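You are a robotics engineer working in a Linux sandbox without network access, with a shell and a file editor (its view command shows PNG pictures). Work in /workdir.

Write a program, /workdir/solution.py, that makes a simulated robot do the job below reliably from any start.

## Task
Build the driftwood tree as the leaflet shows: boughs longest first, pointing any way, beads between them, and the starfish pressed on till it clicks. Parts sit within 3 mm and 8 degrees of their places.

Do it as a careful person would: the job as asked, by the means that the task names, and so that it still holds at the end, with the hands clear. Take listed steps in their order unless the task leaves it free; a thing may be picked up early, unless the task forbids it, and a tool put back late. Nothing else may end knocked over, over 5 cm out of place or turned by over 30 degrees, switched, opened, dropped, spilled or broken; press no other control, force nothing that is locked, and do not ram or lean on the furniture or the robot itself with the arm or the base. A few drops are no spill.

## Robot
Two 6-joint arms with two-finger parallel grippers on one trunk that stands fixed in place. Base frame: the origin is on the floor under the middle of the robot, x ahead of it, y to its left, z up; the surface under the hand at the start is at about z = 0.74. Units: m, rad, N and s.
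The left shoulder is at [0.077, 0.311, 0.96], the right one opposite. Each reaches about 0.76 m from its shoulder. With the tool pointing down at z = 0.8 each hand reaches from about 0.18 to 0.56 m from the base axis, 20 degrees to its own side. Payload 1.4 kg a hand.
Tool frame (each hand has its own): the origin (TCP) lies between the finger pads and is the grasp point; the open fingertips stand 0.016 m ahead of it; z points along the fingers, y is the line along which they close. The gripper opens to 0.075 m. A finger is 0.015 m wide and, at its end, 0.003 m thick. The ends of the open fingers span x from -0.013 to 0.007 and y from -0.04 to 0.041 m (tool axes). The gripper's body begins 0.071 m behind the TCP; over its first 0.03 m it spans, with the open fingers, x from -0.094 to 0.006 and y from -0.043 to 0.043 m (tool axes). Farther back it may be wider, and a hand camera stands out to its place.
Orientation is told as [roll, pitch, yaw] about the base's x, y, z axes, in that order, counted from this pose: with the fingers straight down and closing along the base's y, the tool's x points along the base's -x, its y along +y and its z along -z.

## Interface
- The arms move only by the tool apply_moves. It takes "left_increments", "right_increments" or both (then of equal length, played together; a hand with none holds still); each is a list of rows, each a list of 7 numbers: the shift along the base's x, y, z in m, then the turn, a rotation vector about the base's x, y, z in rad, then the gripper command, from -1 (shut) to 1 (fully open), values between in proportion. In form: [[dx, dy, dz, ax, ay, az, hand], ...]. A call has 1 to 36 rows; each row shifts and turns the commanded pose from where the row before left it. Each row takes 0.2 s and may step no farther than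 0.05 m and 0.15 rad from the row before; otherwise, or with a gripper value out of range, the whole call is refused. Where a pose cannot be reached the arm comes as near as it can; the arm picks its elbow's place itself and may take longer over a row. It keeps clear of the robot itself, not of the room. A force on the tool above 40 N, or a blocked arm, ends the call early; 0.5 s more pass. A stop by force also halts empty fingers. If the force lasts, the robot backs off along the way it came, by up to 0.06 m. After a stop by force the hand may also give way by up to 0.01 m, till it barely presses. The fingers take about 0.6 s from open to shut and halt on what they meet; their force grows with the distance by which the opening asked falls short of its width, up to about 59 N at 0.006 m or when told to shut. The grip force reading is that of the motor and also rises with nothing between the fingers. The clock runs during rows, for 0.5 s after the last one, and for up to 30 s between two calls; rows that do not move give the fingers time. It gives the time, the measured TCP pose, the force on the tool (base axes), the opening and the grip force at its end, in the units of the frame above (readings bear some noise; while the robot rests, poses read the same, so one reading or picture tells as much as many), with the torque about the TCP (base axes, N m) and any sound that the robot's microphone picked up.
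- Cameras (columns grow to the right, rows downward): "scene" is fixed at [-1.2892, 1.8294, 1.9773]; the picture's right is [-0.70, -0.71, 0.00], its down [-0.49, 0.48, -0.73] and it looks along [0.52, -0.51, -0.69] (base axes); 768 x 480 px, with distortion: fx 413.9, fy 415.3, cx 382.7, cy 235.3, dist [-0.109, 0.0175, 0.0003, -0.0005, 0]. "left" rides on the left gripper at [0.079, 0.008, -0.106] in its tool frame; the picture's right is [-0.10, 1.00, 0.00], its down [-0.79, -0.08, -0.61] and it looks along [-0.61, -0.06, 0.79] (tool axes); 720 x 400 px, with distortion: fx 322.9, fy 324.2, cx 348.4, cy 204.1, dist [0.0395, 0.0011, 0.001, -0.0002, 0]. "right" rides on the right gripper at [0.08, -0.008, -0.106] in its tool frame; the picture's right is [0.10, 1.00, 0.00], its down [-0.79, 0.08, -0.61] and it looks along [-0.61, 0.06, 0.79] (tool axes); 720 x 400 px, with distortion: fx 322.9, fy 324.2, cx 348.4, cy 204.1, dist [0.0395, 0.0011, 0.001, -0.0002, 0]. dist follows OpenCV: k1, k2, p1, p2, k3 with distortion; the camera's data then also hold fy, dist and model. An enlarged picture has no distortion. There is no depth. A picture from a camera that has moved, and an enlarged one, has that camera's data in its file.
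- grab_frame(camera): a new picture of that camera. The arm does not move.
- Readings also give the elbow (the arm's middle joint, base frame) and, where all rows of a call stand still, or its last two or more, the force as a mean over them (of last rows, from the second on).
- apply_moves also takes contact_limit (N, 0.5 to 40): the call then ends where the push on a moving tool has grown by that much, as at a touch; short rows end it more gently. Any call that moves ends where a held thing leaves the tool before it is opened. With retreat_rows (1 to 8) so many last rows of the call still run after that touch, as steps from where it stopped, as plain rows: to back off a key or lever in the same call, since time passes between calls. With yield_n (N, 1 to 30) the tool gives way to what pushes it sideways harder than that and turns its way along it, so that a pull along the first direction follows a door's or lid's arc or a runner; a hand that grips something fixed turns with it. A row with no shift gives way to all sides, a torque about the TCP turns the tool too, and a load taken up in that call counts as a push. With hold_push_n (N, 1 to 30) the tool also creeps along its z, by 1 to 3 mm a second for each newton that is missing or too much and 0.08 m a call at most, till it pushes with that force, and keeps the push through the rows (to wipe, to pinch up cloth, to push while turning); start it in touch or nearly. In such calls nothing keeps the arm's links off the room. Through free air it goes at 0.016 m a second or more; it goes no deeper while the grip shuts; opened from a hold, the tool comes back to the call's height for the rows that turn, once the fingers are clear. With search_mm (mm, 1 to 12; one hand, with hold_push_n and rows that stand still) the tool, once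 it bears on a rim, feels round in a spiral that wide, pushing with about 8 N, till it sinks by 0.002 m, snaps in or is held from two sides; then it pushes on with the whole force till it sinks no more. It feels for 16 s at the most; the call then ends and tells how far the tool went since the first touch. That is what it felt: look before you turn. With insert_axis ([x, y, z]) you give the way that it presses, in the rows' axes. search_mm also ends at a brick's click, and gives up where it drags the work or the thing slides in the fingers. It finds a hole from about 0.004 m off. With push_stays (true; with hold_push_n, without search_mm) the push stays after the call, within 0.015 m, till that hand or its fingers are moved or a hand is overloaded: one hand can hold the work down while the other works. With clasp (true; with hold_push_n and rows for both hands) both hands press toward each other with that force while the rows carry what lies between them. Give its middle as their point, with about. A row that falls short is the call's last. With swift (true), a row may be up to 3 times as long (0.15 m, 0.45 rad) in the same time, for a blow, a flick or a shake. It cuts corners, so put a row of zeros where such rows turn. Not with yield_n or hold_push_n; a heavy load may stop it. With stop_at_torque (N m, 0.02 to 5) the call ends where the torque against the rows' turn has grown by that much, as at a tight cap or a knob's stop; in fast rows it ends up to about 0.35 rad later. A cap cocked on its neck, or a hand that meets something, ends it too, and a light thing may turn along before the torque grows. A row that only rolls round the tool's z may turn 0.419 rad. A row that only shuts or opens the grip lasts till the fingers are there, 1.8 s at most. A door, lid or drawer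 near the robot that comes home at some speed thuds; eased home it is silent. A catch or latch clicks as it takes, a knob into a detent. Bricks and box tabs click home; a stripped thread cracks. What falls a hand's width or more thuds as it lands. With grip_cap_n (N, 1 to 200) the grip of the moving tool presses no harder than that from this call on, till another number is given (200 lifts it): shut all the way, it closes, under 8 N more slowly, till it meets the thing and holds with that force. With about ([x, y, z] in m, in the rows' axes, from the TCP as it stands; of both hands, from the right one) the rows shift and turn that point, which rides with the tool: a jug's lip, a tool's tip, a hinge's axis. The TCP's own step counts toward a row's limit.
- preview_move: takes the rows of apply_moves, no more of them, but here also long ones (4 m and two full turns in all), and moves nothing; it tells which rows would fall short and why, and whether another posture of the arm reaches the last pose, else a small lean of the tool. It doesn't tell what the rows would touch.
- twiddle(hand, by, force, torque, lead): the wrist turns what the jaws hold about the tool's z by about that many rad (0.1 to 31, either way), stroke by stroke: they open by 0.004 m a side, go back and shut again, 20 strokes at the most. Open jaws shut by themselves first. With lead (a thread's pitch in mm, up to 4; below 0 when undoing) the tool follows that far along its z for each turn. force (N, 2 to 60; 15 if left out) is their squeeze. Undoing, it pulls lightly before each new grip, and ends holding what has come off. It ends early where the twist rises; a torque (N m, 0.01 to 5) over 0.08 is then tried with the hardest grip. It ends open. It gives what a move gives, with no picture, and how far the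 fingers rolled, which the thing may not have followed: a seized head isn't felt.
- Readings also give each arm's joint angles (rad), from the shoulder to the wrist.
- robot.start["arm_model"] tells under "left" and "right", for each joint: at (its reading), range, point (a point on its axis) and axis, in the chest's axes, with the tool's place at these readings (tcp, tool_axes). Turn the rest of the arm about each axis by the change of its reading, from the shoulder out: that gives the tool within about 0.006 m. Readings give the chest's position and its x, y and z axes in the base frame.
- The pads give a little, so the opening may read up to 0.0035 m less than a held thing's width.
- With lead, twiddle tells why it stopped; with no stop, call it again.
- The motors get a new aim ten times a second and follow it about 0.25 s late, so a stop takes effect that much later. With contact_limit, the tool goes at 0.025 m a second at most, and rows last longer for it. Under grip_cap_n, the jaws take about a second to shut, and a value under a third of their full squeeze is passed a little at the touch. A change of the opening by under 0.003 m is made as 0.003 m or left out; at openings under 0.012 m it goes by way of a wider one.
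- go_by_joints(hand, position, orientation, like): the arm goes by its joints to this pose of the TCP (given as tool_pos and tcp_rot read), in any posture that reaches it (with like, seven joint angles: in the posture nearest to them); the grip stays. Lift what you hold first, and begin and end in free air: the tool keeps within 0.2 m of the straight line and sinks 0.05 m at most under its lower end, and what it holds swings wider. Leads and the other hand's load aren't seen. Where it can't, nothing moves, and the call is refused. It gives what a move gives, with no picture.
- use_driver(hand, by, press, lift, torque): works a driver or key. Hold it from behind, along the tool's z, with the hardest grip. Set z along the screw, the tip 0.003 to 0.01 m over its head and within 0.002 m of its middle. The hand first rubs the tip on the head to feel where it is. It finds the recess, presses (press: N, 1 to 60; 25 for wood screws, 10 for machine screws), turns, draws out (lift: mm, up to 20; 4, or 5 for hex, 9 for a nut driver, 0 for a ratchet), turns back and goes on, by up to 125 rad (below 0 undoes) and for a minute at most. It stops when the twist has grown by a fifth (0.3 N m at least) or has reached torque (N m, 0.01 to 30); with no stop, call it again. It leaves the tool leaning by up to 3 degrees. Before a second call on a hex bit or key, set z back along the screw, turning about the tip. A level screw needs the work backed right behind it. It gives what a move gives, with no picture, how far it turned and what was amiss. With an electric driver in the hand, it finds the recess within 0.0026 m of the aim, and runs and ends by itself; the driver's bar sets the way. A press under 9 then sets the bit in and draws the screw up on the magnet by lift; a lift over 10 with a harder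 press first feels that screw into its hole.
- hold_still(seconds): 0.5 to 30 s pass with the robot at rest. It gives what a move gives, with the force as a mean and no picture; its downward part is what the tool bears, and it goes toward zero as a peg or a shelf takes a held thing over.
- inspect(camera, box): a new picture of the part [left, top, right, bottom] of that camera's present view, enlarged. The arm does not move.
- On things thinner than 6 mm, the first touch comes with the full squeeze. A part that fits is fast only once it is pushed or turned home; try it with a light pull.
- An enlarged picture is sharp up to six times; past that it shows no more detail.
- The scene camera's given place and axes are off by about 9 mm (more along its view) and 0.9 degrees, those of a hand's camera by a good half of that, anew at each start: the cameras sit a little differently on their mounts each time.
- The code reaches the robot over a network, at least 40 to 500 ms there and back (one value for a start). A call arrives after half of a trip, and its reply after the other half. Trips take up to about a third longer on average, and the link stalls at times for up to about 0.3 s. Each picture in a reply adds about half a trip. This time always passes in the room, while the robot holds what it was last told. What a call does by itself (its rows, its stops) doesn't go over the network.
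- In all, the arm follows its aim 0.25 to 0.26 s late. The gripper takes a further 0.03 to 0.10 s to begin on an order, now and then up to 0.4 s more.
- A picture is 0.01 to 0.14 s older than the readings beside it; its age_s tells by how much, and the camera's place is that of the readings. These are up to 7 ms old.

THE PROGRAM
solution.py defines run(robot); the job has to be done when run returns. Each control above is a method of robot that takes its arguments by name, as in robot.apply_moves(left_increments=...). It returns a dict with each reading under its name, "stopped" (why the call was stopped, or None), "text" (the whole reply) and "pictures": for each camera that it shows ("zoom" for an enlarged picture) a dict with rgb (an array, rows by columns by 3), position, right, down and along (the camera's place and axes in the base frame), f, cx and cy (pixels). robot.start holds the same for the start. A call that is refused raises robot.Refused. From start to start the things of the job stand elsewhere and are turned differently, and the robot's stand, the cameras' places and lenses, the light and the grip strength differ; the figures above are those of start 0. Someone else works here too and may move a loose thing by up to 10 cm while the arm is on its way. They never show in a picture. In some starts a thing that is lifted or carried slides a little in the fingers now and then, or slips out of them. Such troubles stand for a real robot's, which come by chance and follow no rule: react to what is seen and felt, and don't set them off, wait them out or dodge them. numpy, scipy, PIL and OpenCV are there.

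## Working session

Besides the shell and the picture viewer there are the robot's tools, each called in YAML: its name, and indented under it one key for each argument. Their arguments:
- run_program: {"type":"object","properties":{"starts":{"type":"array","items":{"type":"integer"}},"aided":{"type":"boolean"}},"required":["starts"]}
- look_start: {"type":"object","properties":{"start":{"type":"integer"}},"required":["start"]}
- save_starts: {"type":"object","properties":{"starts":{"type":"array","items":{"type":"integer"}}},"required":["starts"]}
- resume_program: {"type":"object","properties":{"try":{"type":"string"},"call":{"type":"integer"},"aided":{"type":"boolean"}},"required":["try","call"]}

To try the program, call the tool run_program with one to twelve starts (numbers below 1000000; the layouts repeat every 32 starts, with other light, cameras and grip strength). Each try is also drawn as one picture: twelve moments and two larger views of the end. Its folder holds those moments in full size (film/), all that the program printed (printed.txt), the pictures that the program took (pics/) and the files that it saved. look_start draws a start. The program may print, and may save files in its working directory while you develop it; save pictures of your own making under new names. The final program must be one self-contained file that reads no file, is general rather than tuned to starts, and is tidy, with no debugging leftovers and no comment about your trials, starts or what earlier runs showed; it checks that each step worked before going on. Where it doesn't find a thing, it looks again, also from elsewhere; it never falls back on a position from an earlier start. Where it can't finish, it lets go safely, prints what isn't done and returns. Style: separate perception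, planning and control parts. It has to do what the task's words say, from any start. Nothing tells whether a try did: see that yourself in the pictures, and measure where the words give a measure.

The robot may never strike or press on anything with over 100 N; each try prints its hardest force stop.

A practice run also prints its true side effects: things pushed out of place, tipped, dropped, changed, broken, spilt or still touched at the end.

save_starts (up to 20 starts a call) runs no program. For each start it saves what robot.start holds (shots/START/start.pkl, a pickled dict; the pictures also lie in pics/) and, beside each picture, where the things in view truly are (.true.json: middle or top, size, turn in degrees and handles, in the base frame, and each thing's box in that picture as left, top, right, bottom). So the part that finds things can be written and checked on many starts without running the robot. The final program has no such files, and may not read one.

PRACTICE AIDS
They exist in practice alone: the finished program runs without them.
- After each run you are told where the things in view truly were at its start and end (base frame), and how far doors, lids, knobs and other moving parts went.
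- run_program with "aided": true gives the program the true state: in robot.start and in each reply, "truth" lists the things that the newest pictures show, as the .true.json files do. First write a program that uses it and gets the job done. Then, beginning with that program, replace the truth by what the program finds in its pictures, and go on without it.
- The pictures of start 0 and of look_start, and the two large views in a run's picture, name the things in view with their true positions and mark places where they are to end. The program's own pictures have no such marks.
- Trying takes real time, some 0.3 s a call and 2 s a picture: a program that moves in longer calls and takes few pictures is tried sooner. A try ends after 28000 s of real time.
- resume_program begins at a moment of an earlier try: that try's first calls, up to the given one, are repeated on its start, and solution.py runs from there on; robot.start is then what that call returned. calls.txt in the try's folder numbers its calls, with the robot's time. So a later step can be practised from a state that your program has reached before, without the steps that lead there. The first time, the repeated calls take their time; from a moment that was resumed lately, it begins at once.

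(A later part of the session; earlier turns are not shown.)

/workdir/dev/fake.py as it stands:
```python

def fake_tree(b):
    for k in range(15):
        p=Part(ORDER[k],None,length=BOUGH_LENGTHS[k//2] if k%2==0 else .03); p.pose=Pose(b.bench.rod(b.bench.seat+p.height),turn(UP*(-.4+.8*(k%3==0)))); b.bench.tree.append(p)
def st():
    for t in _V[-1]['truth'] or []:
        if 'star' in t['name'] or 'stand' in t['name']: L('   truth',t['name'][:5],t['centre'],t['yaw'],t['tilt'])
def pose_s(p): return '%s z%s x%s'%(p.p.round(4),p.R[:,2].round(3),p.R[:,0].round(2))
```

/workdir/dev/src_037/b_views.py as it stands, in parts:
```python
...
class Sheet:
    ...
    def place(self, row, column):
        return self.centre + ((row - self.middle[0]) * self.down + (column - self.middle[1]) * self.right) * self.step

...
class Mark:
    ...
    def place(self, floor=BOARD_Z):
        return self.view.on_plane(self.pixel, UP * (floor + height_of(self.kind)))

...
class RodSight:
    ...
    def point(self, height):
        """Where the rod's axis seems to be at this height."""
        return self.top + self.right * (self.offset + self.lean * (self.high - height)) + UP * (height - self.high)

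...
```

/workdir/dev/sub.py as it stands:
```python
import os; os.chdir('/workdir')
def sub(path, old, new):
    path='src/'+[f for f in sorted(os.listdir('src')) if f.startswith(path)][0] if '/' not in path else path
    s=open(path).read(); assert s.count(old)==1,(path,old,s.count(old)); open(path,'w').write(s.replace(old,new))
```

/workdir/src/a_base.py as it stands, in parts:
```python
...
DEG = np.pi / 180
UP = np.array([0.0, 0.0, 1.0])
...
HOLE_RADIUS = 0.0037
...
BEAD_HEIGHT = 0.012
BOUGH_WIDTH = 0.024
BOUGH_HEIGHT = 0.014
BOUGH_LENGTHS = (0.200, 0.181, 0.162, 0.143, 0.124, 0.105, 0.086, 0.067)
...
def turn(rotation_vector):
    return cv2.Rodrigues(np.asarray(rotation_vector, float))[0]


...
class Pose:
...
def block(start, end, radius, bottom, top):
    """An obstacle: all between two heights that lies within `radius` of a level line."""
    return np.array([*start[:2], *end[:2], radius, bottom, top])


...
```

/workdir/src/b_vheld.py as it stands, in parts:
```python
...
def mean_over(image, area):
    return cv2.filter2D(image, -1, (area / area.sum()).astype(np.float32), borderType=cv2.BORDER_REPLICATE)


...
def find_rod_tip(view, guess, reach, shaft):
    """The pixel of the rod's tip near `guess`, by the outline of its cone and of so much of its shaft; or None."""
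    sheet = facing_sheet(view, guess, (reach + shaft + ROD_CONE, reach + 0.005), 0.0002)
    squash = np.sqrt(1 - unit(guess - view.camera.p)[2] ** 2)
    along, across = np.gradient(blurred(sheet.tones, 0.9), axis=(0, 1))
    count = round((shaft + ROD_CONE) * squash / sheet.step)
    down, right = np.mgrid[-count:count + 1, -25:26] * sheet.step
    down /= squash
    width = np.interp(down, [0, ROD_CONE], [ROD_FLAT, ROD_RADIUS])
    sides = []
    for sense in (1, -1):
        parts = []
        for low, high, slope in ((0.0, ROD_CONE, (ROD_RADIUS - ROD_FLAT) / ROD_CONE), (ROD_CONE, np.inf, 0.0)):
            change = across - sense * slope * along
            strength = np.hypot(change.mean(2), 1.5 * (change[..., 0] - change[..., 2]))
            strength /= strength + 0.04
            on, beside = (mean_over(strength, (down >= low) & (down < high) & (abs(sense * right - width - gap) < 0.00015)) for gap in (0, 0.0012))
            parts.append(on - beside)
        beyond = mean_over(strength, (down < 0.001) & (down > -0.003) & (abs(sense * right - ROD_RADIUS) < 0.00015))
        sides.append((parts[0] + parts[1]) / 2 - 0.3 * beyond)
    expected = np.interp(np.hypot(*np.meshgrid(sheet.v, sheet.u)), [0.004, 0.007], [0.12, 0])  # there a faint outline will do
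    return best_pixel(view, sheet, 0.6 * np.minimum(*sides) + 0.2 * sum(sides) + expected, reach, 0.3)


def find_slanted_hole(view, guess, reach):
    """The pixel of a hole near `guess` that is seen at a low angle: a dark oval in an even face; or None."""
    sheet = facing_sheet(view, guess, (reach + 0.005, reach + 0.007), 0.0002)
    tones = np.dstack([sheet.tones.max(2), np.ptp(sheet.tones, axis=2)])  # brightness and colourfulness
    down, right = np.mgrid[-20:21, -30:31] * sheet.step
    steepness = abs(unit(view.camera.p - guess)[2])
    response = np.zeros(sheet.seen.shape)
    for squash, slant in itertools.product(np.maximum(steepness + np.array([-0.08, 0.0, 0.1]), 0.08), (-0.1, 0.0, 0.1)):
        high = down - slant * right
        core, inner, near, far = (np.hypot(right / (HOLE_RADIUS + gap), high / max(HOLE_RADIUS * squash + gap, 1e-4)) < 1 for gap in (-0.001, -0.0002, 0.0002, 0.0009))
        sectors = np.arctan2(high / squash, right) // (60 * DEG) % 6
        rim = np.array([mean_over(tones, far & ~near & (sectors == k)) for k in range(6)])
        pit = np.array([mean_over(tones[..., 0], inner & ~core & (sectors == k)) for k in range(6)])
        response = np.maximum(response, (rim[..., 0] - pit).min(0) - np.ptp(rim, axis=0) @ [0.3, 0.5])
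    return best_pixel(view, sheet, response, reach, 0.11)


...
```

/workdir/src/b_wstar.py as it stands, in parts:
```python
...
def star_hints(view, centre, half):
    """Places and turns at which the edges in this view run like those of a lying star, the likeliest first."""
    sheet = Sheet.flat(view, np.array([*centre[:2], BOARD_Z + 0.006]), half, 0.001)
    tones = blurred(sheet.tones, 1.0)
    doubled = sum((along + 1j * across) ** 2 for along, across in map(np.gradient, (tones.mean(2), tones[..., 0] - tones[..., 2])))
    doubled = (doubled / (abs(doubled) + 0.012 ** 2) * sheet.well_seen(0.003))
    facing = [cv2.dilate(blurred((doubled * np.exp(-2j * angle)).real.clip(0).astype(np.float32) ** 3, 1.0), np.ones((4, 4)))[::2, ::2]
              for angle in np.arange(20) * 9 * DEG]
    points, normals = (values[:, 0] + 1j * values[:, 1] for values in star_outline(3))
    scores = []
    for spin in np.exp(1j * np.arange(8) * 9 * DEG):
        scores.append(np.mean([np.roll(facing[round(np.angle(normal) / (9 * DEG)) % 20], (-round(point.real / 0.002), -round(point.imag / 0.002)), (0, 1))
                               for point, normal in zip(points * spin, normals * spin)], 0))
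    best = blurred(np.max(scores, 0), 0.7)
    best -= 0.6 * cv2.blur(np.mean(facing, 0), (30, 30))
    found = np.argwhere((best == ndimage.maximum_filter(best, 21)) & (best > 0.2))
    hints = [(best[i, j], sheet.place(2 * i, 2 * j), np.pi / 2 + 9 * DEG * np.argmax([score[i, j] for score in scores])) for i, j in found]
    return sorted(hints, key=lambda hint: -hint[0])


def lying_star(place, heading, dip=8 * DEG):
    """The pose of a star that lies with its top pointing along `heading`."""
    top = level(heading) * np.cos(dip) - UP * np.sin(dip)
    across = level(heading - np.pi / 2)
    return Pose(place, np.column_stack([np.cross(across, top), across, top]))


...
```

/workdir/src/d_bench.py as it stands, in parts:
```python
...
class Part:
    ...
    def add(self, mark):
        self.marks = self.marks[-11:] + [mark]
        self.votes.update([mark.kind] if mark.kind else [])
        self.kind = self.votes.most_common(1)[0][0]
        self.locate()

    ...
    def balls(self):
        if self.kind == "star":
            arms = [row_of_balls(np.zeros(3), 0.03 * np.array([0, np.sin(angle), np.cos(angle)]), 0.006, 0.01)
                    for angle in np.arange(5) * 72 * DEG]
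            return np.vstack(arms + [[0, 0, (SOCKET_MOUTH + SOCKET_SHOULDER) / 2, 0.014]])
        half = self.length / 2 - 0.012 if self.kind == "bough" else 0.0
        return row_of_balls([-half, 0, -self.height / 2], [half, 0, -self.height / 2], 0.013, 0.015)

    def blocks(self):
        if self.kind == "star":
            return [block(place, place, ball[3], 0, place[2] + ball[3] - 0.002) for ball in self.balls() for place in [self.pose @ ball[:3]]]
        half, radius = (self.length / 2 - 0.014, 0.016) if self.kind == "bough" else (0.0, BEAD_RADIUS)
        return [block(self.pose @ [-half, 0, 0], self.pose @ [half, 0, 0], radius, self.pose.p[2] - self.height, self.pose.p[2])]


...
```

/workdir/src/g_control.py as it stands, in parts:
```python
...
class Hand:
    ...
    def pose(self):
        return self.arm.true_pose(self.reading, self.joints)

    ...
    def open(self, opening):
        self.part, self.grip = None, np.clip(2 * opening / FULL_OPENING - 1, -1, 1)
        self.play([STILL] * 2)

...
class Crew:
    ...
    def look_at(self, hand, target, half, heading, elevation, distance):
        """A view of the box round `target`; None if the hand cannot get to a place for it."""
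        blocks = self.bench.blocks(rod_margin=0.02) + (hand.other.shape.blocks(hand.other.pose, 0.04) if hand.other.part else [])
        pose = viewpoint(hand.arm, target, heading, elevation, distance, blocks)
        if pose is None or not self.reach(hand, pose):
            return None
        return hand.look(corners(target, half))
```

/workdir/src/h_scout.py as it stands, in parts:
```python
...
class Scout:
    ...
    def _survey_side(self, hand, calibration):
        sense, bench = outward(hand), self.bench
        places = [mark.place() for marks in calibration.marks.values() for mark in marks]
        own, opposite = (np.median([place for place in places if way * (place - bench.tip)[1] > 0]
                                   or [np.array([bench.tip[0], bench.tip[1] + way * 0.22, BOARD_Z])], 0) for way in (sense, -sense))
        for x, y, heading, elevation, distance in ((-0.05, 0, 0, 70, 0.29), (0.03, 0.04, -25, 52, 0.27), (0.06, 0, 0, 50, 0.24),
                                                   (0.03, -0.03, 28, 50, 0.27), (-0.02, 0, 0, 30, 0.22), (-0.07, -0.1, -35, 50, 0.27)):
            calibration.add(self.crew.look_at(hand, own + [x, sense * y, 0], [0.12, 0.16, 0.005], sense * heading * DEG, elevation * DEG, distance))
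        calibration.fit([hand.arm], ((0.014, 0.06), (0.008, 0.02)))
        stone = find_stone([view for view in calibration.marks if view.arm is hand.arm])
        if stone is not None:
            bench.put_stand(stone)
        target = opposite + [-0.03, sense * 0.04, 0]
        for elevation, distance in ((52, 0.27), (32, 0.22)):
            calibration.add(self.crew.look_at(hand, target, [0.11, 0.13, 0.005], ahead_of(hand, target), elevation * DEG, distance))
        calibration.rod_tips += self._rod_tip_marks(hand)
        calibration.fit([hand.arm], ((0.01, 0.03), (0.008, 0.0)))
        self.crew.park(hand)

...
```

```bash
cd /workdir; cat src/e_plan.py src/f_moves.py
```

```text
# ======================================================================================
# Planning: what is in the way, and ways round it
# ======================================================================================

def gaps(balls, blocks):
    """For each block, its smallest gap to these balls (x, y, z, radius)."""
    blocks = np.asarray(blocks)
    start, span = blocks[:, :2], blocks[:, 2:4] - blocks[:, :2]
    offsets = balls[:, None, :2] - start
    share = np.clip((offsets * span).sum(2) / np.maximum((span * span).sum(1), 1e-9), 0, 1)
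    sideways = np.linalg.norm(offsets - share[..., None] * span, axis=2) - blocks[:, 4]
    upright = np.maximum(blocks[:, 5] - balls[:, 2:3], balls[:, 2:3] - blocks[:, 6])
    outside = np.hypot(np.maximum(sideways, 0), np.maximum(upright, 0))
    return np.min(outside + np.minimum(np.maximum(sideways, upright), 0) - balls[:, 3:], 0)


def clearance(balls, blocks):
    return gaps(balls, blocks).min()


@functools.lru_cache(maxsize=None)
def finger_balls(opening):
    """Balls that fill the two fingers, in the tool's frame."""
    rows = []
    for depth in (0.002, 0.006, 0.012, 0.02, 0.03, 0.043, 0.058, 0.075):
        radius, z = 0.0015 + 0.16 * depth, FINGERTIP[2] - depth
        for y in (opening / 2 + radius, -opening / 2 - radius):
            rows.append(row_of_balls([0.006 - radius, y, z], [-0.005 - 0.8 * depth + radius, y, z], radius, 0.002 + 1.5 * radius))
    return np.vstack(rows)


BODY_BALLS = np.vstack([row_of_balls([x, -0.05, -0.087], [x, 0.05, -0.087], 0.016, 0.014) for x in (-0.079, -0.056, -0.032, -0.009)]
                       + [row_of_balls([-0.09, -0.04, -0.075], [-0.09, 0.04, -0.075], 0.004, 0.007),
                          row_of_balls([-0.044, 0, -0.12], [-0.044, 0, -0.17], 0.042, 0.03),
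                          row_of_balls([0.0, 0, -0.135], [0.06, 0, -0.135], 0.02, 0.02)])


class Shape:
    """An arm with its hand and what that holds, as balls."""

    def __init__(self, arm, opening=FULL_OPENING, load=()):
        self.arm = arm
        self.fingers = finger_balls(round(opening, 3))
        self.body = np.vstack([BODY_BALLS, [*(arm.mount @ np.array([0, 0, -0.01])), 0.024]])
        self.whole = np.vstack([self.fingers, self.body, *load])

    def at(self, pose, balls=None):
        balls = self.whole if balls is None else balls
        placed = np.column_stack([pose @ balls[:, :3], balls[:, 3]])
        joints = self.arm.joints_at(pose)
        if joints is None or balls is self.fingers:
            return placed
        elbow, wrist, motor = self.arm.chain(joints)[1][2:5]
        outward = unit(motor - pose @ self.arm.wrist_in_tool)
        return np.vstack([placed, row_of_balls(elbow, wrist, 0.04, 0.04), row_of_balls(motor, motor + 0.028 * outward, 0.036, 0.03)])

    def clears_trunk(self, pose):
        """The robot judges that by its readings."""
        return clearance(self.at(self.arm.reading_at(pose), self.body), TRUNK) > 0.006

    def blocks(self, pose, margin=0.0):
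        coarse = np.vstack([self.whole[self.whole[:, 3] > 0.008], self.fingers[:8]])
        return [block(ball, ball, ball[3] + margin, ball[2] - ball[3] - margin, ball[2] + ball[3] + margin)
                for ball in self.at(pose, coarse)]


def joint_way(arm, start, goal, step=0.02):
    """Poses from `start` to `goal` along a straight line in joint angles, which keeps within their limits."""
    first, last = arm.joints_at(start), arm.joints_at(goal)
    if first is None or last is None:
        return start.way_to(goal, step, 0.1)
    coarse = [arm.chain(joints)[0] for joints in np.linspace(first, last, 6)]
    pace = max(max(np.linalg.norm(b.p - a.p), np.linalg.norm(turn_between(a.R, b.R)) / 3) for a, b in zip(coarse, coarse[1:]))
    return [arm.chain(joints)[0] for joints in np.linspace(first, last, int(5 * pace / step) + 2)[1:-1]] + [goal]


def rest_pose(side):
    sense = 1 if side == "left" else -1
    return Pose(np.array([0.27, sense * 0.38, 1.03]), tool_axes(sense * 5 * DEG, 18 * DEG))


def detours(arm, pose):
    """Poses that an arm might pass on its way from or to this one."""
    back = unit((arm.shoulder - pose.p) * [1, 1, 0])
    shifts = [(0.05, 0, 0), (0.02, 0.07, 0), (0.12, 0.02, 0), (0.08, 0.12, 0), (max(1.06 - pose.p[2], 0.03), 0.1, 0)]
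    shifts += [(rise, retreat, aside) for rise, retreat in ((0.03, 0), (0.12, 0), (0.2, 0.05), (0.03, 0.16)) for aside in (0.07, -0.07)]
    places = [pose.p + UP * rise + back * retreat + np.cross(UP, back) * aside for rise, retreat, aside in shifts]
    return ([Pose(place, pose.R) for place in places]
            + [Pose(place, tool_axes(bearing(place - arm.shoulder), 50 * DEG)) for place in places[2:]])


def plan_route(shape, start, goal, blocks, trail, margin=0.02):
    """Legs that lead from `start` to `goal` clear of the blocks, if need be by poses of its trail; None if there are none."""
    arm = shape.arm
    margins = np.minimum(np.min([gaps(shape.at(pose), blocks) for pose in (start, goal)], 0) - 0.004, margin)

    def is_clear(pose):
        return np.all(gaps(shape.at(pose), blocks) > margins)

    @functools.cache
    def leg(first, last):
        way = joint_way(arm, stops[first], stops[last])
        return way if all(map(is_clear, way[::3] + way)) else None

    stops = [start, goal]
    if leg(0, 1):
        return [leg(0, 1)]
    stops += [pose for pose in (rest_pose(arm.side), *trail, *detours(arm, start), *detours(arm, goal))
              if arm.slack(pose) > 2 * DEG and is_clear(pose)]
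    lengths = np.array([[np.linalg.norm(a.p - b.p) + 0.05 * np.linalg.norm(a.R - b.R) + 0.05 for b in stops] for a in stops])
    for _ in range(400):
        before, route = csgraph.dijkstra(lengths, indices=0, return_predecessors=True)[1], [1]
        while route[0] > 0:
            route.insert(0, before[route[0]])
        if route[0] < 0:
            break
        barred = next((pair for pair in zip(route, route[1:]) if not leg(*pair)), None)
        if barred is None:
            return [leg(*pair) for pair in zip(route, route[1:])]
        lengths[barred] = lengths[barred[::-1]] = np.inf
    return None


def watch_posts(arm, tip, blocks):
    """Poses within reach and clear of the blocks whose camera sees the rod's tip from below, from one side to the other."""
    shape, posts = Shape(arm), []
    for heading in bearing(tip - arm.shoulder) + np.arange(-7, 8) * 10 * DEG:
        poses = (arm.aimed(tip, heading, -elevation * DEG, distance, below * DEG)
                 for elevation, distance, below in ((22, 0.24, 16), (22, 0.28, 0), (22, 0.33, 0), (19, 0.3, -12)))
        posts += itertools.islice((pose for pose in poses if arm.slack(pose) > 4 * DEG and clearance(shape.at(pose), blocks) > 0.025), 1)
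    return posts


def viewpoint(arm, target, heading, elevation, distance, blocks):
    """A pose within reach and clear of the blocks whose camera sees `target` as nearly as may be this way."""
    shape = Shape(arm)
    changes = itertools.product((0, -1, 1, -2, 2, -3, 3, -4, 4), (0, -1, 1, -2, 2, -3, -4, -5), (0, 1, 2, 3, 4))
    for swing, rise, back in sorted(changes, key=lambda change: np.linalg.norm(change)):
        steepness = abs(elevation) + rise * 6 * DEG
        pose = arm.aimed(target, heading + swing * 9 * DEG, np.copysign(steepness, elevation), distance + back * 0.03)
        if (steepness > 15 * DEG and arm.slack(pose) > 4 * DEG and clearance(shape.at(pose), blocks) > 0.025
                and shape.clears_trunk(pose) and clearance(row_of_balls(pose @ arm.mount.p, target, 0.01, 0.02), TRUNK) > 0):
            return pose
    return None


# ======================================================================================
# Planning: grasps, and ways down the rod
# ======================================================================================

APPROACH = 0.06  # how far above its grasp a hand takes its last look
FLOOR_GAP = 0.0018
HOVER = 0.011  # the gap between a part and the rod's tip while they are lined up
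ENTRY = 0.018  # how far a part goes down from the tip to be safely on the rod
STAR_SEAT = 0.015  # how deep the rod goes into the socket before it is pressed
STAR_SLOPE = 14 * DEG  # the steepest line along which the fingers close on the starfish, for the lower one must clear the table
STRADDLE = 0.026  # the opening with which the fingers pass on both sides of the starfish's top arm


@dataclass
class Plan:
    part: Part
    arm: Arm
    grasp: Pose  # the tool's pose in the part's frame
    goal: Pose  # the part's pose on the rod or, if it has to be laid down first, on the table
    on_rod: bool


def approach_opening(part):
    return 0.062 if part.kind == "star" else 0.044


def star_grasp(part, pitch, sense=1):
    """The fingers close on the ends of the two lower arms. With sense 1 the socket is on the camera's side."""
    axes = turn([0, pitch * sense, 0]) @ np.array([[0, 0, -1], [0, -sense, 0], [-sense, 0, 0.0]])
    slope = np.arcsin(part.pose.R[2] @ axes[:, 1])
    axes = axes @ turn([slope - np.clip(slope, -STAR_SLOPE, STAR_SLOPE), 0, 0])
    grasp = Pose.placing(np.array([-0.002, 0, FINGERTIP[2] - 0.009]), STAR_GRIP, axes)
    tips = (part.pose @ grasp) @ np.array([[x, y, FINGERTIP[2]] for x in (-0.006, 0.006) for y in (-0.028, 0.028)])
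    return grasp.shifted(-axes[:, 2] * max(part.floor + FLOOR_GAP / 3 - tips[:, 2].min(), 0))


def star_arm_grasp(part, spin, pitch):
    """The fingers come from the end of the starfish's top arm, or of the one that is `spin` from it, and close on it."""
    place = part.pose @ (turn([spin, 0, 0]) @ UP * 0.0245)
    place[2] = part.floor + FLOOR_GAP / 2 + FINGERTIP[0] * np.sin(pitch)
    return part.pose.inverse() @ Pose.placing(FINGERTIP * [0, 0, 1], place, tool_axes(bearing(part.pose.p - place), pitch))


def edge_grasp(part, heading, offset, pitch, roll=0.0):
    """The fingertips stand on both sides of a bead or a bough, `offset` short of its hole."""
    height = FLOOR_GAP + abs(np.sin(roll)) * (approach_opening(part) - 0.008) / 2
    return Pose.placing(FINGERTIP, -level(heading) * offset + UP * (height - part.height), tool_axes(heading, pitch, roll))


def square_grasps(part, arm):
    """The tool's poses in the part's frame with which it can be put on the rod, each with a cost."""
    if part.kind == "star":
        return [(abs(pitch + 4) / 15, star_grasp(part, pitch * DEG)) for pitch in (0, -8, -16, 8, 16, 24)]
    if part.kind == "bough":
        ways = [(offset / 0.025, heading, offset) for heading in (0, np.pi)
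                for offset in (0.004, 0.02, 0.032, 0.043, 0.054, 0.064) if offset < part.length / 2 - 0.017]
    else:
        ahead = bearing(part.pose.p - arm.shoulder) - bearing(part.pose.R[:, 0])
        ways = [(abs(swing) / 30, ahead + swing * DEG, 0.001) for swing in range(-75, 76, 15)]
    return [(cost + abs(pitch - 37) / 8, edge_grasp(part, heading, offset, pitch * DEG))
            for cost, heading, offset in ways for pitch in (37, 41, 32, 26, 18, 8)]


def firm_grasps(part, arm):
    """Those, and the starfish taken at a slant or the other way round, which only serves to lay it down elsewhere."""
    ways = [(pitch, -1) for pitch in (0, -12, 12, -24, 24)] + [(36, 1), (48, 1)] if part.kind == "star" else []
    return square_grasps(part, arm) + [(3 + abs(pitch) / 15, star_grasp(part, pitch * DEG, sense)) for pitch, sense in ways]


def all_grasps(part, arm):
    """Those, and makeshift ones for parts that cannot be taken in any other way."""
    more = []
    if part.kind == "star":
        more = [star_arm_grasp(part, spin * DEG, pitch * DEG) for pitch in (20, 0, 37) for spin in (72, -72, 0)]
    elif part.kind == "bough":
        offsets = np.clip([0, 1, -1] * np.array(part.length / 2 - 0.012), -0.03, 0.064)
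        more = [edge_grasp(part, heading, offset, pitch * DEG, roll * DEG)
                for offset in offsets for pitch in (32, 18, 0) for heading in (0, np.pi) for roll in (0, 12, -12)]
    return firm_grasps(part, arm) + [(8 + rank / 100, grasp) for rank, grasp in enumerate(more)]


def is_free(shape, pose, blocks, margin=0.006):
    return (shape.arm.slack(pose) > 3 * DEG and clearance(shape.at(pose, shape.body), blocks) > margin
            and clearance(shape.at(pose, shape.fingers), blocks) > -0.0005 and shape.clears_trunk(pose))


def facing(tool):
    """The heading along which a hand looks."""
    return bearing(np.cross(tool.R[:, 1], UP))


def before_grasp(tool):
    return tool.shifted(UP * APPROACH - level(facing(tool)) * 0.015)


def can_reach(arm, part, pose, grasp, blocks):
    """Whether the hand can come down on this grasp of a part that lies at `pose`, and has not failed there twice."""
    shape, tool = Shape(arm, approach_opening(part) + 0.002), pose @ grasp
    failures = sum(by is arm and tool.is_near(failed, 0.012, 12 * DEG) for by, failed in part.failures)
    return failures < 2 and all(is_free(shape, each, blocks) for each in (tool, before_grasp(tool), tool.shifted(UP * 0.025)))


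def free_fall(arm, part, grasp, goal, bench, blocks):
    """How far above its seat a part has to be let go, because the gripper's body comes down on the rod."""
    shape = Shape(arm, 2 * BEAD_RADIUS + 0.012)
    start = bench.tip[2] + 2 * HOVER + part.height - goal.p[2]
    lowest = np.inf
    for rise in np.linspace(start, 0, int(start / 0.006) + 2):
        if not is_free(shape, (goal @ grasp).shifted(UP * rise), blocks, 0.008):
            break
        lowest = rise
    return lowest


def righted(arm, axes, held, mouth, bench):
    """Tool axes near these with which a part that is `held` so goes on the rod as upright as the arm can manage."""
    lean = np.cross(axes @ held.R[:, 2], UP)
    for share in (1.0, 0.7, 0.4) if np.linalg.norm(lean) > 2.5 * DEG else ():
        tool = Pose.placing(mouth, bench.tip, turn(lean * share) @ axes)
        if all(is_free(Shape(arm, 0.04), tool.shifted(UP * rise), bench.blocks(), 0.004) for rise in (HOVER, -ENTRY)):
            return tool.R
    return axes


def grasp_options(arms, part, bench, grasps):
    """The arms and grasps that might take a part, the easiest first."""
    options = []
    for arm in arms:
        stretch = sum(np.linalg.norm((place - arm.shoulder)[:2]) for place in (part.pose.p, bench.tip))
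        if np.linalg.norm((part.pose.p - arm.shoulder)[:2]) < 0.76:
            options += [(stretch / 0.1 + cost, arm, grasp) for cost, grasp in grasps(part, arm)]
    return [option[1:] for option in sorted(options, key=lambda option: option[0])]


def takers(arms, part, bench, blocks, grasps=all_grasps):
    return ((arm, grasp) for arm, grasp in grasp_options(arms, part, bench, grasps) if can_reach(arm, part, part.pose, grasp, blocks))


def seats(arm, part, grasp, bench):
    """The part's poses on the rod, the easiest first."""
    height = bench.tip[2] - STAR_SEAT if part.kind == "star" else bench.seat + 0.003
    ahead = bearing(bench.tip - arm.shoulder) - facing(grasp)
    return [Pose(bench.rod(height + part.height), turn(UP * (ahead + swing * DEG))) for swing in (0, -12, 12, -24, 24, -36, 36)]


def can_watch(arms, arm, tool, bench):
    """Whether the other hand can look from enough sides at what this one holds over the rod."""
    blocks = bench.blocks(rod_margin=0.02) + Shape(arm, 0.03).blocks(tool, 0.05)
    return len(watch_posts(arms[1 - arms.index(arm)], bench.tip, blocks)) >= 6


def plan_mounting(arms, part, bench, blocks):
    """A plan by which one hand takes the part as it lies and leaves it on the rod."""
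    fall = max(bench.tip[2] - 0.08 - bench.seat, 0) if part.kind in BEAD_COLOURS else 0.0
    leans = (0.0, 4 * DEG) if part.kind == "star" else (0.0,)  # the starfish may have to be righted
    for arm, grasp in takers(arms, part, bench, blocks, square_grasps):
        for goal in seats(arm, part, grasp, bench):
            hover = Pose(bench.tip + UP * (HOVER + part.height), goal.R) @ grasp
            is_clear = all(free_fall(arm, part, grasp, Pose(goal.p, goal.R @ turn([0, lean, 0])), bench, blocks) <= fall for lean in leans)
            if is_clear and can_watch(arms, arm, hover, bench):
                return Plan(part, arm, grasp, goal, True)
    return None


def strays(part):
    """The part as it might lie if it is not quite where it is thought to be."""
    roll = 5 * DEG if part.kind == "star" else 0.0
    return [replace(part, pose=Pose(part.pose.p + [0.005 * sense, 0, 0], turn(UP * 8 * DEG * sense) @ part.pose.R @ turn(UP * roll * sense)))
            for sense in (1, -1)]


def resting_places(part, bench, blocks):
    """The part as it would lie at free places, new to it, on the bare table before the stand or where a bough has lain."""
    turns = [0.0] if part.kind in BEAD_COLOURS else np.array([0, -1, 1, -2, 2, -3, 3, -4, 4, -5, 5, 6]) * 30 * DEG
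    spots = [(np.array([bench.tip[0] - back, bench.tip[1] + aside, TABLE_Z]), heading, True)
             for heading in turns for back in (0.155, 0.19) for aside in (-0.07, -0.14, 0.0, 0.07, -0.21, 0.14)]
    spots += [(place, heading + flip, False) for place, heading in bench.vacated for flip in (0, np.pi) if part.kind != "star"]
    raised = [each + [0, 0, 0, 0, 0, 0, 0.03 * (each[6] > TABLE_Z)] for each in blocks]
    for place, heading, bare in spots:
        pose = lying_star(place + UP * 0.008, heading, 14 * DEG) if part.kind == "star" else Pose(place + UP * part.height, turn(UP * heading))
        laid = Part(part.kind, pose, place[2], part.length)
        balls = laid.balls()
        balls = np.column_stack([(pose @ balls[:, :3])[:, :2], np.full(len(balls), BOARD_Z + 0.03), balls[:, 3]])
        fingers = [pose @ (STAR_GRIP + [0, y, 0]) for y in (-0.036, 0.036) if part.kind == "star"]
        back, aside = (bench.tip - np.vstack([balls[:, :3], *fingers]))[:, :2].T
        on_table = np.all((back < 0.235) & ((back > 0.125) | (abs(aside) < 0.08)))
        is_new = not any(pose.is_near(rest, 0.025, 25 * DEG) for rest in part.rests)
        if (on_table or not bare) and is_new and clearance(balls, raised) > 0.018:
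            yield laid


def plan_relay(arms, part, bench, blocks, planned=(), grasps=all_grasps):
    """A plan by which a hand lays the part down so that it can then be taken to the rod, also past the `planned` blocks."""
    places = list(resting_places(part, bench, blocks))

    @functools.cache
    def serves(laid):
        return all(plan_mounting(arms, stray, bench, blocks + list(planned)) for stray in strays(laid))

    for arm, grasp in itertools.islice(takers(arms, part, bench, blocks, grasps), 24):
        for laid in places:
            swing = bearing(laid.pose.R[:, 1]) - bearing(part.pose.R[:, 1])
            goal = Pose(np.append(laid.pose.p[:2], part.pose.p[2] - part.floor + laid.floor), turn(UP * swing) @ part.pose.R)
            if can_reach(arm, part, goal.shifted(UP * 0.002), grasp, blocks) and serves(laid):
                return Plan(part, arm, grasp, goal, False)
    return None


def plan_star_rescue(arms, bench, plan):
    """A plan that takes the starfish aside if the given one, for a bough, would make it harder to take."""
    bough = replace(plan.part, pose=plan.goal).blocks()
    blocks = bench.blocks(without=bench.parts) + list(shrunk(bough, -0.005))
    stars = [part for part in bench.parts if part.kind == "star" and len(part.rests) < 3]
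    for star, grasps in itertools.product(stars, (firm_grasps, all_grasps)):
        if all(any(takers(arms, stray, bench, blocks, grasps)) for stray in ([star] if star.rests else strays(star))):
            break
        rescue = plan_relay(arms, star, bench, bench.blocks([star]), shrunk(bough, -0.015), grasps)
        if rescue:
            return rescue
    return None


def plan_clearing(arms, part, bench):
    """A plan that takes aside another part, which keeps the hands from this one."""
    others = sorted((other for other in bench.parts if other is not part), key=lambda other: np.linalg.norm(other.pose.p - part.pose.p))
    for count, other in enumerate(others[:4], 1):
        if any(takers(arms, part, bench, bench.blocks([part, *others[:count]]))):
            return plan_relay(arms, other, bench, bench.blocks([other]))
    return None


def plan_next(arms, bench):
    """What to do next so as to get the next part on the rod; None if there is no way."""
    wanted = bench.wanted()
    for planner, part in itertools.product((plan_mounting, plan_relay), wanted):
        plan = planner(arms, part, bench, bench.blocks([part]))
        if plan:
            return plan.on_rod and part.kind == "bough" and plan_star_rescue(arms, bench, plan) or plan
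    return next(filter(None, (plan_clearing(arms, part, bench) for part in wanted)), None)


def plan_press(arms, star, blocks):
    """An arm, and the pose of its tool in which the fingers lie on the shoulders of the starfish on the rod."""
    for arm in sorted(arms, key=lambda arm: abs(wrap(bearing(star.pose.R[:, 0]) - bearing(star.pose.p - arm.shoulder), np.pi))):
        ahead = bearing(star.pose.p - arm.shoulder)
        heading = ahead + np.clip(wrap(bearing(star.pose.R[:, 0]) - ahead, np.pi), -36 * DEG, 36 * DEG)
        tool = Pose.placing(np.array([FINGERTIP[0], 0, -0.015]), star.pose.p + UP * STAR_SHOULDER, tool_axes(heading, 90 * DEG))
        if all(is_free(Shape(arm, STRADDLE), pose, blocks) for pose in (tool, before_press(tool))):
            return arm, tool
    raise Setback("no hand can reach the starfish to press it")


def before_press(tool):
    return tool.shifted(UP * 0.012 - tool.R[:, 2] * 0.07)
```

```bash
cd /workdir; python3 - <<'E'
exec(open('/workdir/dev/sub.py').read())
sub('a_',"BOUGH_WIDTH = 0.024\n","")
sub('b_vheld',"""            on, beside = (mean_over(strength, (down >= low) & (down < high) & (abs(sense * right - width - gap) < 0.00015)) for gap in (0, 0.0012))
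""","""            on, beside = (mean_over(strength, (down >= low) & (down < high) & (abs(sense * right - width - gap) < 0.00015))
                          for gap in (0, 0.0012))
""")
sub('b_vheld',"""        core, inner, near, far = (np.hypot(right / (HOLE_RADIUS + gap), high / max(HOLE_RADIUS * squash + gap, 1e-4)) < 1 for gap in (-0.001, -0.0002, 0.0002, 0.0009))
""","""        core, inner, near, far = (np.hypot(right / (HOLE_RADIUS + gap), high / max(HOLE_RADIUS * squash + gap, 1e-4)) < 1
                                  for gap in (-0.001, -0.0002, 0.0002, 0.0009))
""")
sub('b_wstar',"""(-round(point.real / 0.002), -round(point.imag / 0.002)), (0, 1))
""","""
                                       (-round(point.real / 0.002), -round(point.imag / 0.002)), (0, 1))
""")
sub('b_wstar',"% 20], \n","% 20],\n")
sub('d_',"""            return [block(place, place, ball[3], 0, place[2] + ball[3] - 0.002) for ball in self.balls() for place in [self.pose @ ball[:3]]]
""","""            return [block(place, place, ball[3], 0, place[2] + ball[3] - 0.002)
                    for ball in self.balls() for place in [self.pose @ ball[:3]]]
""")
sub('f_',"""    return [replace(part, pose=Pose(part.pose.p + [0.005 * sense, 0, 0], turn(UP * 8 * DEG * sense) @ part.pose.R @ turn(UP * roll * sense)))
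""","""    return [replace(part, pose=Pose(part.pose.p + [0.005 * sense, 0, 0],
                                    turn(UP * 8 * DEG * sense) @ part.pose.R @ turn(UP * roll * sense)))
""")
sub('f_',"""        pose = lying_star(place + UP * 0.008, heading, 14 * DEG) if part.kind == "star" else Pose(place + UP * part.height, turn(UP * heading))
""","""        pose = (lying_star(place + UP * 0.008, heading, 14 * DEG) if part.kind == "star"
                else Pose(place + UP * part.height, turn(UP * heading)))
""")
sub('h_',"""            calibration.add(self.crew.look_at(hand, own + [x, sense * y, 0], [0.12, 0.16, 0.005], sense * heading * DEG, elevation * DEG, distance))
""","""            target = own + [x, sense * y, 0]
            calibration.add(self.crew.look_at(hand, target, [0.12, 0.16, 0.005], sense * heading * DEG, elevation * DEG, distance))
""")
E
awk 'length>140 && !/# DEV$/ {print FILENAME": "FNR": "$0}' src/*.py; sed -n 33,38p src/b_wstar.py; dev/build.sh dev/fake.py dev/log.py; cat dev/s.sh
```

```text
    scores = []
    for spin in np.exp(1j * np.arange(8) * 9 * DEG):
        scores.append(np.mean([np.roll(facing[round(np.angle(normal) / (9 * DEG)) % 20],
                                       (-round(point.real / 0.002), -round(point.imag / 0.002)), (0, 1))
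                               for point, normal in zip(points * spin, normals * spin)], 0))
    best = blurred(np.max(scores, 0), 0.7)
2282 solution.py
#!/bin/bash
# s.sh RUN [from call] [to call]: the log without moves and pictures, but with stops and sounds
awk -v a=${2:-0} -v b=${3:-99999} '{n=substr($1,2)+0; if ($1 !~ /^\[/ || (n>=a && n<=b)) print}' /workdir/runs/$1/log.txt | grep -v " pic " | awk '!/ mv / || /stopped|heard|left the/' | cut -c1-${W:-210}
```

run_program:
  starts: [76,34,97,100,103,110]
  aided: true

```text
start 76: the program ran to its end; ended at 1775 s after 611 calls; force stops 0; side effects: none; picture: runs/049_start76/film.png
truly, at the start (base frame, m): driftwood bough middle [0.51, -0.239, 0.755], turned 0.0 degrees; teal glass bead middle [0.483, 0.266, 0.754], turned -100.0 degrees; driftwood bough middle [0.518, 0.436, 0.755], turned -12.0 degrees; teal glass bead middle [0.45, -0.184, 0.754], turned -148.0 degrees; driftwood bough middle [0.525, 0.317, 0.755], turned -9.0 degrees; teal glass bead middle [0.419, 0.394, 0.754], turned -100.0 degrees; driftwood bough middle [0.55, -0.126, 0.755], turned 0.0 degrees; green glass bead middle [0.436, -0.13, 0.754], turned 48.0 degrees; driftwood bough middle [0.557, -0.183, 0.755], turned -4.0 degrees; green glass bead middle [0.405, 0.338, 0.754], turned -100.0 degrees; driftwood bough middle [0.562, 0.37, 0.755], turned -9.0 degrees; white glass bead middle [0.473, 0.385, 0.754], turned -100.0 degrees; driftwood bough middle [0.579, -0.069, 0.755], turned 0.0 degrees; white glass bead middle [0.409, 0.262, 0.754], turned -67.0 degrees; driftwood bough middle [0.559, 0.252, 0.755], turned -12.0 degrees; starfish topper middle [0.408, -0.064, 0.756], turned -3.0 degrees
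truly, at the end (base frame, m): driftwood bough middle [0.508, 0.095, 0.777], turned 44.0 degrees; teal glass bead middle [0.509, 0.095, 0.816], turned -120.0 degrees; driftwood bough middle [0.508, 0.095, 0.803], turned -24.0 degrees; teal glass bead middle [0.508, 0.095, 0.841], turned -126.0 degrees; driftwood bough middle [0.509, 0.095, 0.829], turned -26.0 degrees; teal glass bead middle [0.507, 0.095, 0.79], turned -138.0 degrees; driftwood bough middle [0.508, 0.095, 0.854], turned 38.0 degrees; green glass bead middle [0.509, 0.095, 0.893], turned 72.0 degrees; driftwood bough middle [0.508, 0.095, 0.88], turned 40.0 degrees; green glass bead middle [0.509, 0.094, 0.867], turned -136.0 degrees; driftwood bough middle [0.509, 0.095, 0.906], turned -23.0 degrees; white glass bead middle [0.508, 0.095, 0.919], turned -137.0 degrees; driftwood bough middle [0.509, 0.095, 0.932], turned -22.0 degrees; white glass bead middle [0.508, 0.095, 0.945], turned -81.0 degrees; driftwood bough middle [0.507, 0.095, 0.958], turned -27.0 degrees; starfish topper middle [0.508, 0.095, 1.003], turned 138.0 degrees
With 11 parts on the rod: the white is not where it was.
The tree is built, and the starfish has clicked home.

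start 34: the program ran to its end; ended at 1715 s after 608 calls; force stops 0; side effects: none; picture: runs/049_start34/film.png
truly, at the start (base frame, m): driftwood bough middle [0.505, -0.323, 0.755], turned -9.0 degrees; teal glass bead middle [0.523, 0.151, 0.754], turned -84.0 degrees; driftwood bough middle [0.51, 0.324, 0.755], turned 4.0 degrees; teal glass bead middle [0.442, -0.252, 0.754], turned -101.0 degrees; driftwood bough middle [0.549, 0.212, 0.755], turned 7.0 degrees; teal glass bead middle [0.426, 0.258, 0.754], turned -84.0 degrees; driftwood bough middle [0.562, -0.217, 0.755], turned -9.0 degrees; green glass bead middle [0.444, -0.193, 0.754], turned -101.0 degrees; driftwood bough middle [0.56, -0.275, 0.755], turned -13.0 degrees; green glass bead middle [0.428, 0.2, 0.754], turned -84.0 degrees; driftwood bough middle [0.571, 0.272, 0.755], turned 7.0 degrees; white glass bead middle [0.481, 0.263, 0.754], turned -84.0 degrees; driftwood bough middle [0.599, -0.165, 0.755], turned -9.0 degrees; white glass bead middle [0.458, 0.144, 0.754], turned -84.0 degrees; driftwood bough middle [0.599, 0.158, 0.755], turned 4.0 degrees; starfish topper middle [0.433, -0.137, 0.756], turned -172.0 degrees
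truly, at the end (base frame, m): driftwood bough middle [0.508, -0.005, 0.777], turned 35.0 degrees; teal glass bead middle [0.508, -0.006, 0.841], turned -102.0 degrees; driftwood bough middle [0.507, -0.005, 0.803], turned -33.0 degrees; teal glass bead middle [0.508, -0.004, 0.79], turned -77.0 degrees; driftwood bough middle [0.509, -0.005, 0.829], turned -35.0 degrees; teal glass bead middle [0.509, -0.005, 0.816], turned -101.0 degrees; driftwood bough middle [0.507, -0.005, 0.854], turned 30.0 degrees; green glass bead middle [0.508, -0.005, 0.867], turned -125.0 degrees; driftwood bough middle [0.507, -0.004, 0.88], turned 34.0 degrees; green glass bead middle [0.508, -0.005, 0.893], turned -102.0 degrees; driftwood bough middle [0.508, -0.005, 0.906], turned -33.0 degrees; white glass bead middle [0.508, -0.005, 0.945], turned -100.0 degrees; driftwood bough middle [0.508, -0.005, 0.932], turned 35.0 degrees; white glass bead middle [0.508, -0.005, 0.919], turned -101.0 degrees; driftwood bough middle [0.508, -0.006, 0.958], turned -32.0 degrees; starfish topper middle [0.508, -0.006, 1.003], turned 119.0 degrees
The tree is built, and the starfish has clicked home.

start 97: the program ran to its end; ended at 1662 s after 579 calls; force stops 0; side effects: none; picture: runs/049_start97/film.png
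truly, at the start (base frame, m): driftwood bough middle [0.484, -0.268, 0.755], turned 0.0 degrees; teal glass bead middle [0.456, 0.223, 0.754], turned -87.0 degrees; driftwood bough middle [0.453, 0.396, 0.755], turned 1.0 degrees; teal glass bead middle [0.411, -0.208, 0.754], turned -92.0 degrees; driftwood bough middle [0.485, 0.282, 0.755], turned 4.0 degrees; teal glass bead middle [0.365, 0.335, 0.754], turned -87.0 degrees; driftwood bough middle [0.523, -0.154, 0.755], turned 0.0 degrees; green glass bead middle [0.403, -0.15, 0.754], turned -92.0 degrees; driftwood bough middle [0.531, -0.211, 0.755], turned -4.0 degrees; green glass bead middle [0.364, 0.277, 0.754], turned -87.0 degrees; driftwood bough middle [0.51, 0.341, 0.755], turned 4.0 degrees; white glass bead middle [0.42, 0.337, 0.754], turned -87.0 degrees; driftwood bough middle [0.551, -0.097, 0.755], turned 0.0 degrees; white glass bead middle [0.391, 0.22, 0.754], turned -87.0 degrees; driftwood bough middle [0.533, 0.226, 0.755], turned 1.0 degrees; starfish topper middle [0.39, -0.091, 0.756], turned 174.0 degrees
truly, at the end (base frame, m): driftwood bough middle [0.457, 0.045, 0.777], turned 44.0 degrees; teal glass bead middle [0.458, 0.045, 0.816], turned -107.0 degrees; driftwood bough middle [0.457, 0.044, 0.803], turned -30.0 degrees; teal glass bead middle [0.457, 0.045, 0.841], turned -68.0 degrees; driftwood bough middle [0.458, 0.045, 0.829], turned -32.0 degrees; teal glass bead middle [0.458, 0.045, 0.79], turned -130.0 degrees; driftwood bough middle [0.458, 0.045, 0.854], turned 38.0 degrees; green glass bead middle [0.458, 0.045, 0.893], turned -71.0 degrees; driftwood bough middle [0.458, 0.045, 0.88], turned 42.0 degrees; green glass bead middle [0.458, 0.045, 0.867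], turned -115.0 degrees; driftwood bough middle [0.458, 0.045, 0.906], turned -32.0 degrees; white glass bead middle [0.458, 0.045, 0.945], turned -128.0 degrees; driftwood bough middle [0.458, 0.045, 0.932], turned 45.0 degrees; white glass bead middle [0.458, 0.045, 0.919], turned -106.0 degrees; driftwood bough middle [0.458, 0.045, 0.958], turned -31.0 degrees; starfish topper middle [0.458, 0.044, 1.003], turned 119.0 degrees
The tree is built, and the starfish has clicked home.

start 100: the program ran to its end; ended at 1621 s after 573 calls; force stops 0; side effects: none; picture: runs/049_start100/film.png
truly, at the start (base frame, m): driftwood bough middle [0.481, -0.242, 0.755], turned -4.0 degrees; teal glass bead middle [0.443, 0.245, 0.754], turned -117.0 degrees; driftwood bough middle [0.469, 0.421, 0.755], turned -4.0 degrees; teal glass bead middle [0.405, -0.183, 0.754], turned 31.0 degrees; driftwood bough middle [0.492, 0.305, 0.755], turned -1.0 degrees; teal glass bead middle [0.365, 0.36, 0.754], turned -136.0 degrees; driftwood bough middle [0.529, -0.132, 0.755], turned -4.0 degrees; green glass bead middle [0.409, -0.118, 0.754], turned -96.0 degrees; driftwood bough middle [0.532, -0.19, 0.755], turned -8.0 degrees; green glass bead middle [0.371, 0.309, 0.754], turned -92.0 degrees; driftwood bough middle [0.522, 0.362, 0.755], turned -1.0 degrees; white glass bead middle [0.432, 0.365, 0.754], turned -92.0 degrees; driftwood bough middle [0.562, -0.077, 0.755], turned -4.0 degrees; white glass bead middle [0.393, 0.251, 0.754], turned -92.0 degrees; driftwood bough middle [0.535, 0.245, 0.755], turned -4.0 degrees; starfish topper middle [0.364, -0.046, 0.751], turned 98.0 degrees
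truly, at the end (base frame, m): driftwood bough middle [0.457, 0.095, 0.777], turned 47.0 degrees; teal glass bead middle [0.458, 0.095, 0.816], turned -136.0 degrees; driftwood bough middle [0.458, 0.095, 0.803], turned -25.0 degrees; driftwood bough middle [0.459, 0.095, 0.829], turned -28.0 degrees; teal glass bead middle [0.459, 0.095, 0.79], turned -180.0 degrees; driftwood bough middle [0.458, 0.095, 0.854], turned 42.0 degrees; driftwood bough middle [0.458, 0.095, 0.88], turned 48.0 degrees; green glass bead middle [0.458, 0.095, 0.867], turned -126.0 degrees; driftwood bough middle [0.458, 0.094, 0.906], turned -25.0 degrees; white glass bead middle [0.458, 0.095, 0.945], turned -132.0 degrees; driftwood bough middle [0.458, 0.095, 0.932], turned -24.0 degrees; white glass bead middle [0.459, 0.095, 0.919], turned -110.0 degrees; driftwood bough middle [0.458, 0.095, 0.958], turned -24.0 degrees; starfish topper middle [0.459, 0.095, 1.003], turned 153.0 degrees; left driftwood board middle [0.466, 0.335, 0.744], turned -92.0 degrees; right driftwood board middle [0.491, -0.155, 0.744], turned -96.0 degrees
The tree is built, and the starfish has clicked home.

start 103: the program ran to its end; ended at 1776 s after 573 calls; force stops 0; side effects: none; picture: runs/049_start103/film.png
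truly, at the start (base frame, m): driftwood bough middle [0.533, -0.288, 0.755], turned 12.0 degrees; teal glass bead middle [0.495, 0.203, 0.754], turned -97.0 degrees; driftwood bough middle [0.521, 0.375, 0.755], turned -9.0 degrees; teal glass bead middle [0.457, -0.237, 0.754], turned -44.0 degrees; driftwood bough middle [0.534, 0.257, 0.755], turned -6.0 degrees; teal glass bead middle [0.425, 0.329, 0.754], turned -97.0 degrees; driftwood bough middle [0.548, -0.168, 0.755], turned 12.0 degrees; green glass bead middle [0.429, -0.189, 0.754], turned -80.0 degrees; driftwood bough middle [0.567, -0.223, 0.755], turned 8.0 degrees; green glass bead middle [0.414, 0.272, 0.754], turned -97.0 degrees; driftwood bough middle [0.569, 0.311, 0.755], turned -6.0 degrees; white glass bead middle [0.479, 0.322, 0.754], turned -97.0 degrees; driftwood bough middle [0.563, -0.106, 0.755], turned 12.0 degrees; white glass bead middle [0.43, 0.212, 0.754], turned -97.0 degrees; driftwood bough middle [0.571, 0.194, 0.755], turned -9.0 degrees; starfish topper middle [0.466, -0.123, 0.756], turned 169.0 degrees
truly, at the end (base frame, m): driftwood bough middle [0.507, 0.045, 0.777], turned 40.0 degrees; teal glass bead middle [0.508, 0.045, 0.816], turned -118.0 degrees; driftwood bough middle [0.508, 0.045, 0.803], turned -28.0 degrees; teal glass bead middle [0.508, 0.044, 0.841], turned -16.0 degrees; driftwood bough middle [0.508, 0.045, 0.829], turned -31.0 degrees; teal glass bead middle [0.508, 0.045, 0.79], turned -131.0 degrees; driftwood bough middle [0.509, 0.044, 0.854], turned 34.0 degrees; green glass bead middle [0.508, 0.044, 0.893], turned -59.0 degrees; driftwood bough middle [0.508, 0.045, 0.88], turned 38.0 degrees; green glass bead middle [0.508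, 0.046, 0.867], turned -123.0 degrees; driftwood bough middle [0.508, 0.045, 0.906], turned -28.0 degrees; white glass bead middle [0.508, 0.045, 0.945], turned -131.0 degrees; driftwood bough middle [0.508, 0.044, 0.932], turned 39.0 degrees; white glass bead middle [0.508, 0.045, 0.919], turned -113.0 degrees; driftwood bough middle [0.507, 0.045, 0.958], turned -28.0 degrees; starfish topper middle [0.509, 0.045, 1.003], turned 148.0 degrees
The tree is built, and the starfish has clicked home.

start 110: the program ran to its end; ended at 2051 s after 637 calls; force stops 0; side effects: tree star is still touched; picture: runs/049_start110/film.png
truly, at the start (base frame, m): driftwood bough middle [0.425, -0.135, 0.755], turned -4.0 degrees; teal glass bead middle [0.407, 0.375, 0.754], turned -83.0 degrees; driftwood bough middle [0.392, 0.548, 0.755], turned 5.0 degrees; teal glass bead middle [0.356, -0.07, 0.754], turned -96.0 degrees; driftwood bough middle [0.432, 0.436, 0.755], turned 8.0 degrees; teal glass bead middle [0.309, 0.48, 0.754], turned -83.0 degrees; driftwood bough middle [0.473, -0.024, 0.755], turned -4.0 degrees; green glass bead middle [0.352, -0.011, 0.754], turned -96.0 degrees; driftwood bough middle [0.476, -0.082, 0.755], turned -8.0 degrees; green glass bead middle [0.312, 0.422, 0.754], turned -83.0 degrees; driftwood bough middle [0.453, 0.497, 0.755], turned 8.0 degrees; white glass bead middle [0.364, 0.486, 0.754], turned -83.0 degrees; driftwood bough middle [0.505, 0.031, 0.755], turned -4.0 degrees; white glass bead middle [0.353, 0.384, 0.754], turned 106.0 degrees; driftwood bough middle [0.483, 0.383, 0.755], turned 5.0 degrees; starfish topper middle [0.327, 0.051, 0.755], turned -135.0 degrees
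truly, at the end (base frame, m): driftwood bough middle [0.409, 0.195, 0.777], turned -14.0 degrees; teal glass bead middle [0.408, 0.195, 0.841], turned -112.0 degrees; driftwood bough middle [0.408, 0.194, 0.803], turned -16.0 degrees; teal glass bead middle [0.408, 0.195, 0.79], turned -65.0 degrees; driftwood bough middle [0.408, 0.195, 0.829], turned -18.0 degrees; teal glass bead middle [0.408, 0.195, 0.816], turned -151.0 degrees; driftwood bough middle [0.408, 0.194, 0.854], turned -20.0 degrees; green glass bead middle [0.408, 0.194, 0.867], turned -66.0 degrees; driftwood bough middle [0.408, 0.195, 0.88], turned -16.0 degrees; green glass bead middle [0.408, 0.195, 0.893], turned -156.0 degrees; driftwood bough middle [0.408, 0.194, 0.906], turned -16.0 degrees; white glass bead middle [0.407, 0.195, 0.945], turned -131.0 degrees; driftwood bough middle [0.409, 0.195, 0.932], turned -15.0 degrees; white glass bead middle [0.408, 0.194, 0.919], turned 74.0 degrees; driftwood bough middle [0.408, 0.195, 0.958], turned -16.0 degrees; starfish topper middle [0.296, 0.384, 1.009], turned 91.0 degrees
With 14 parts on the rod: the bough is not where it was.
With 15 parts on the rod: the star has slipped out of the left hand.
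With 15 parts on the rod: the star's hole and the rod are not to be seen together.
With 15 parts on the rod: the left hand was stopped on its way.
With 15 parts on the rod: the left hand was stopped on its way.
With 15 parts on the rod: the left hand was stopped on its way.
With 15 parts on the rod: the left hand was stopped on its way.
With 15 parts on the rod: the left hand was stopped on its way.
With 15 parts on the rod: the left hand was stopped on its way.
With 15 parts on the rod: the left hand was stopped on its way.
With 15 parts on the rod: the left hand was stopped on its way.
With 15 parts on the rod: the left hand was stopped on its way.
With 15 parts on the rod: the left hand was stopped on its way.
With 15 parts on the rod: the left hand was stopped on its way.
With 15 parts on the rod: the left hand was stopped on its way.
Not done: star, pressing the starfish home.
```

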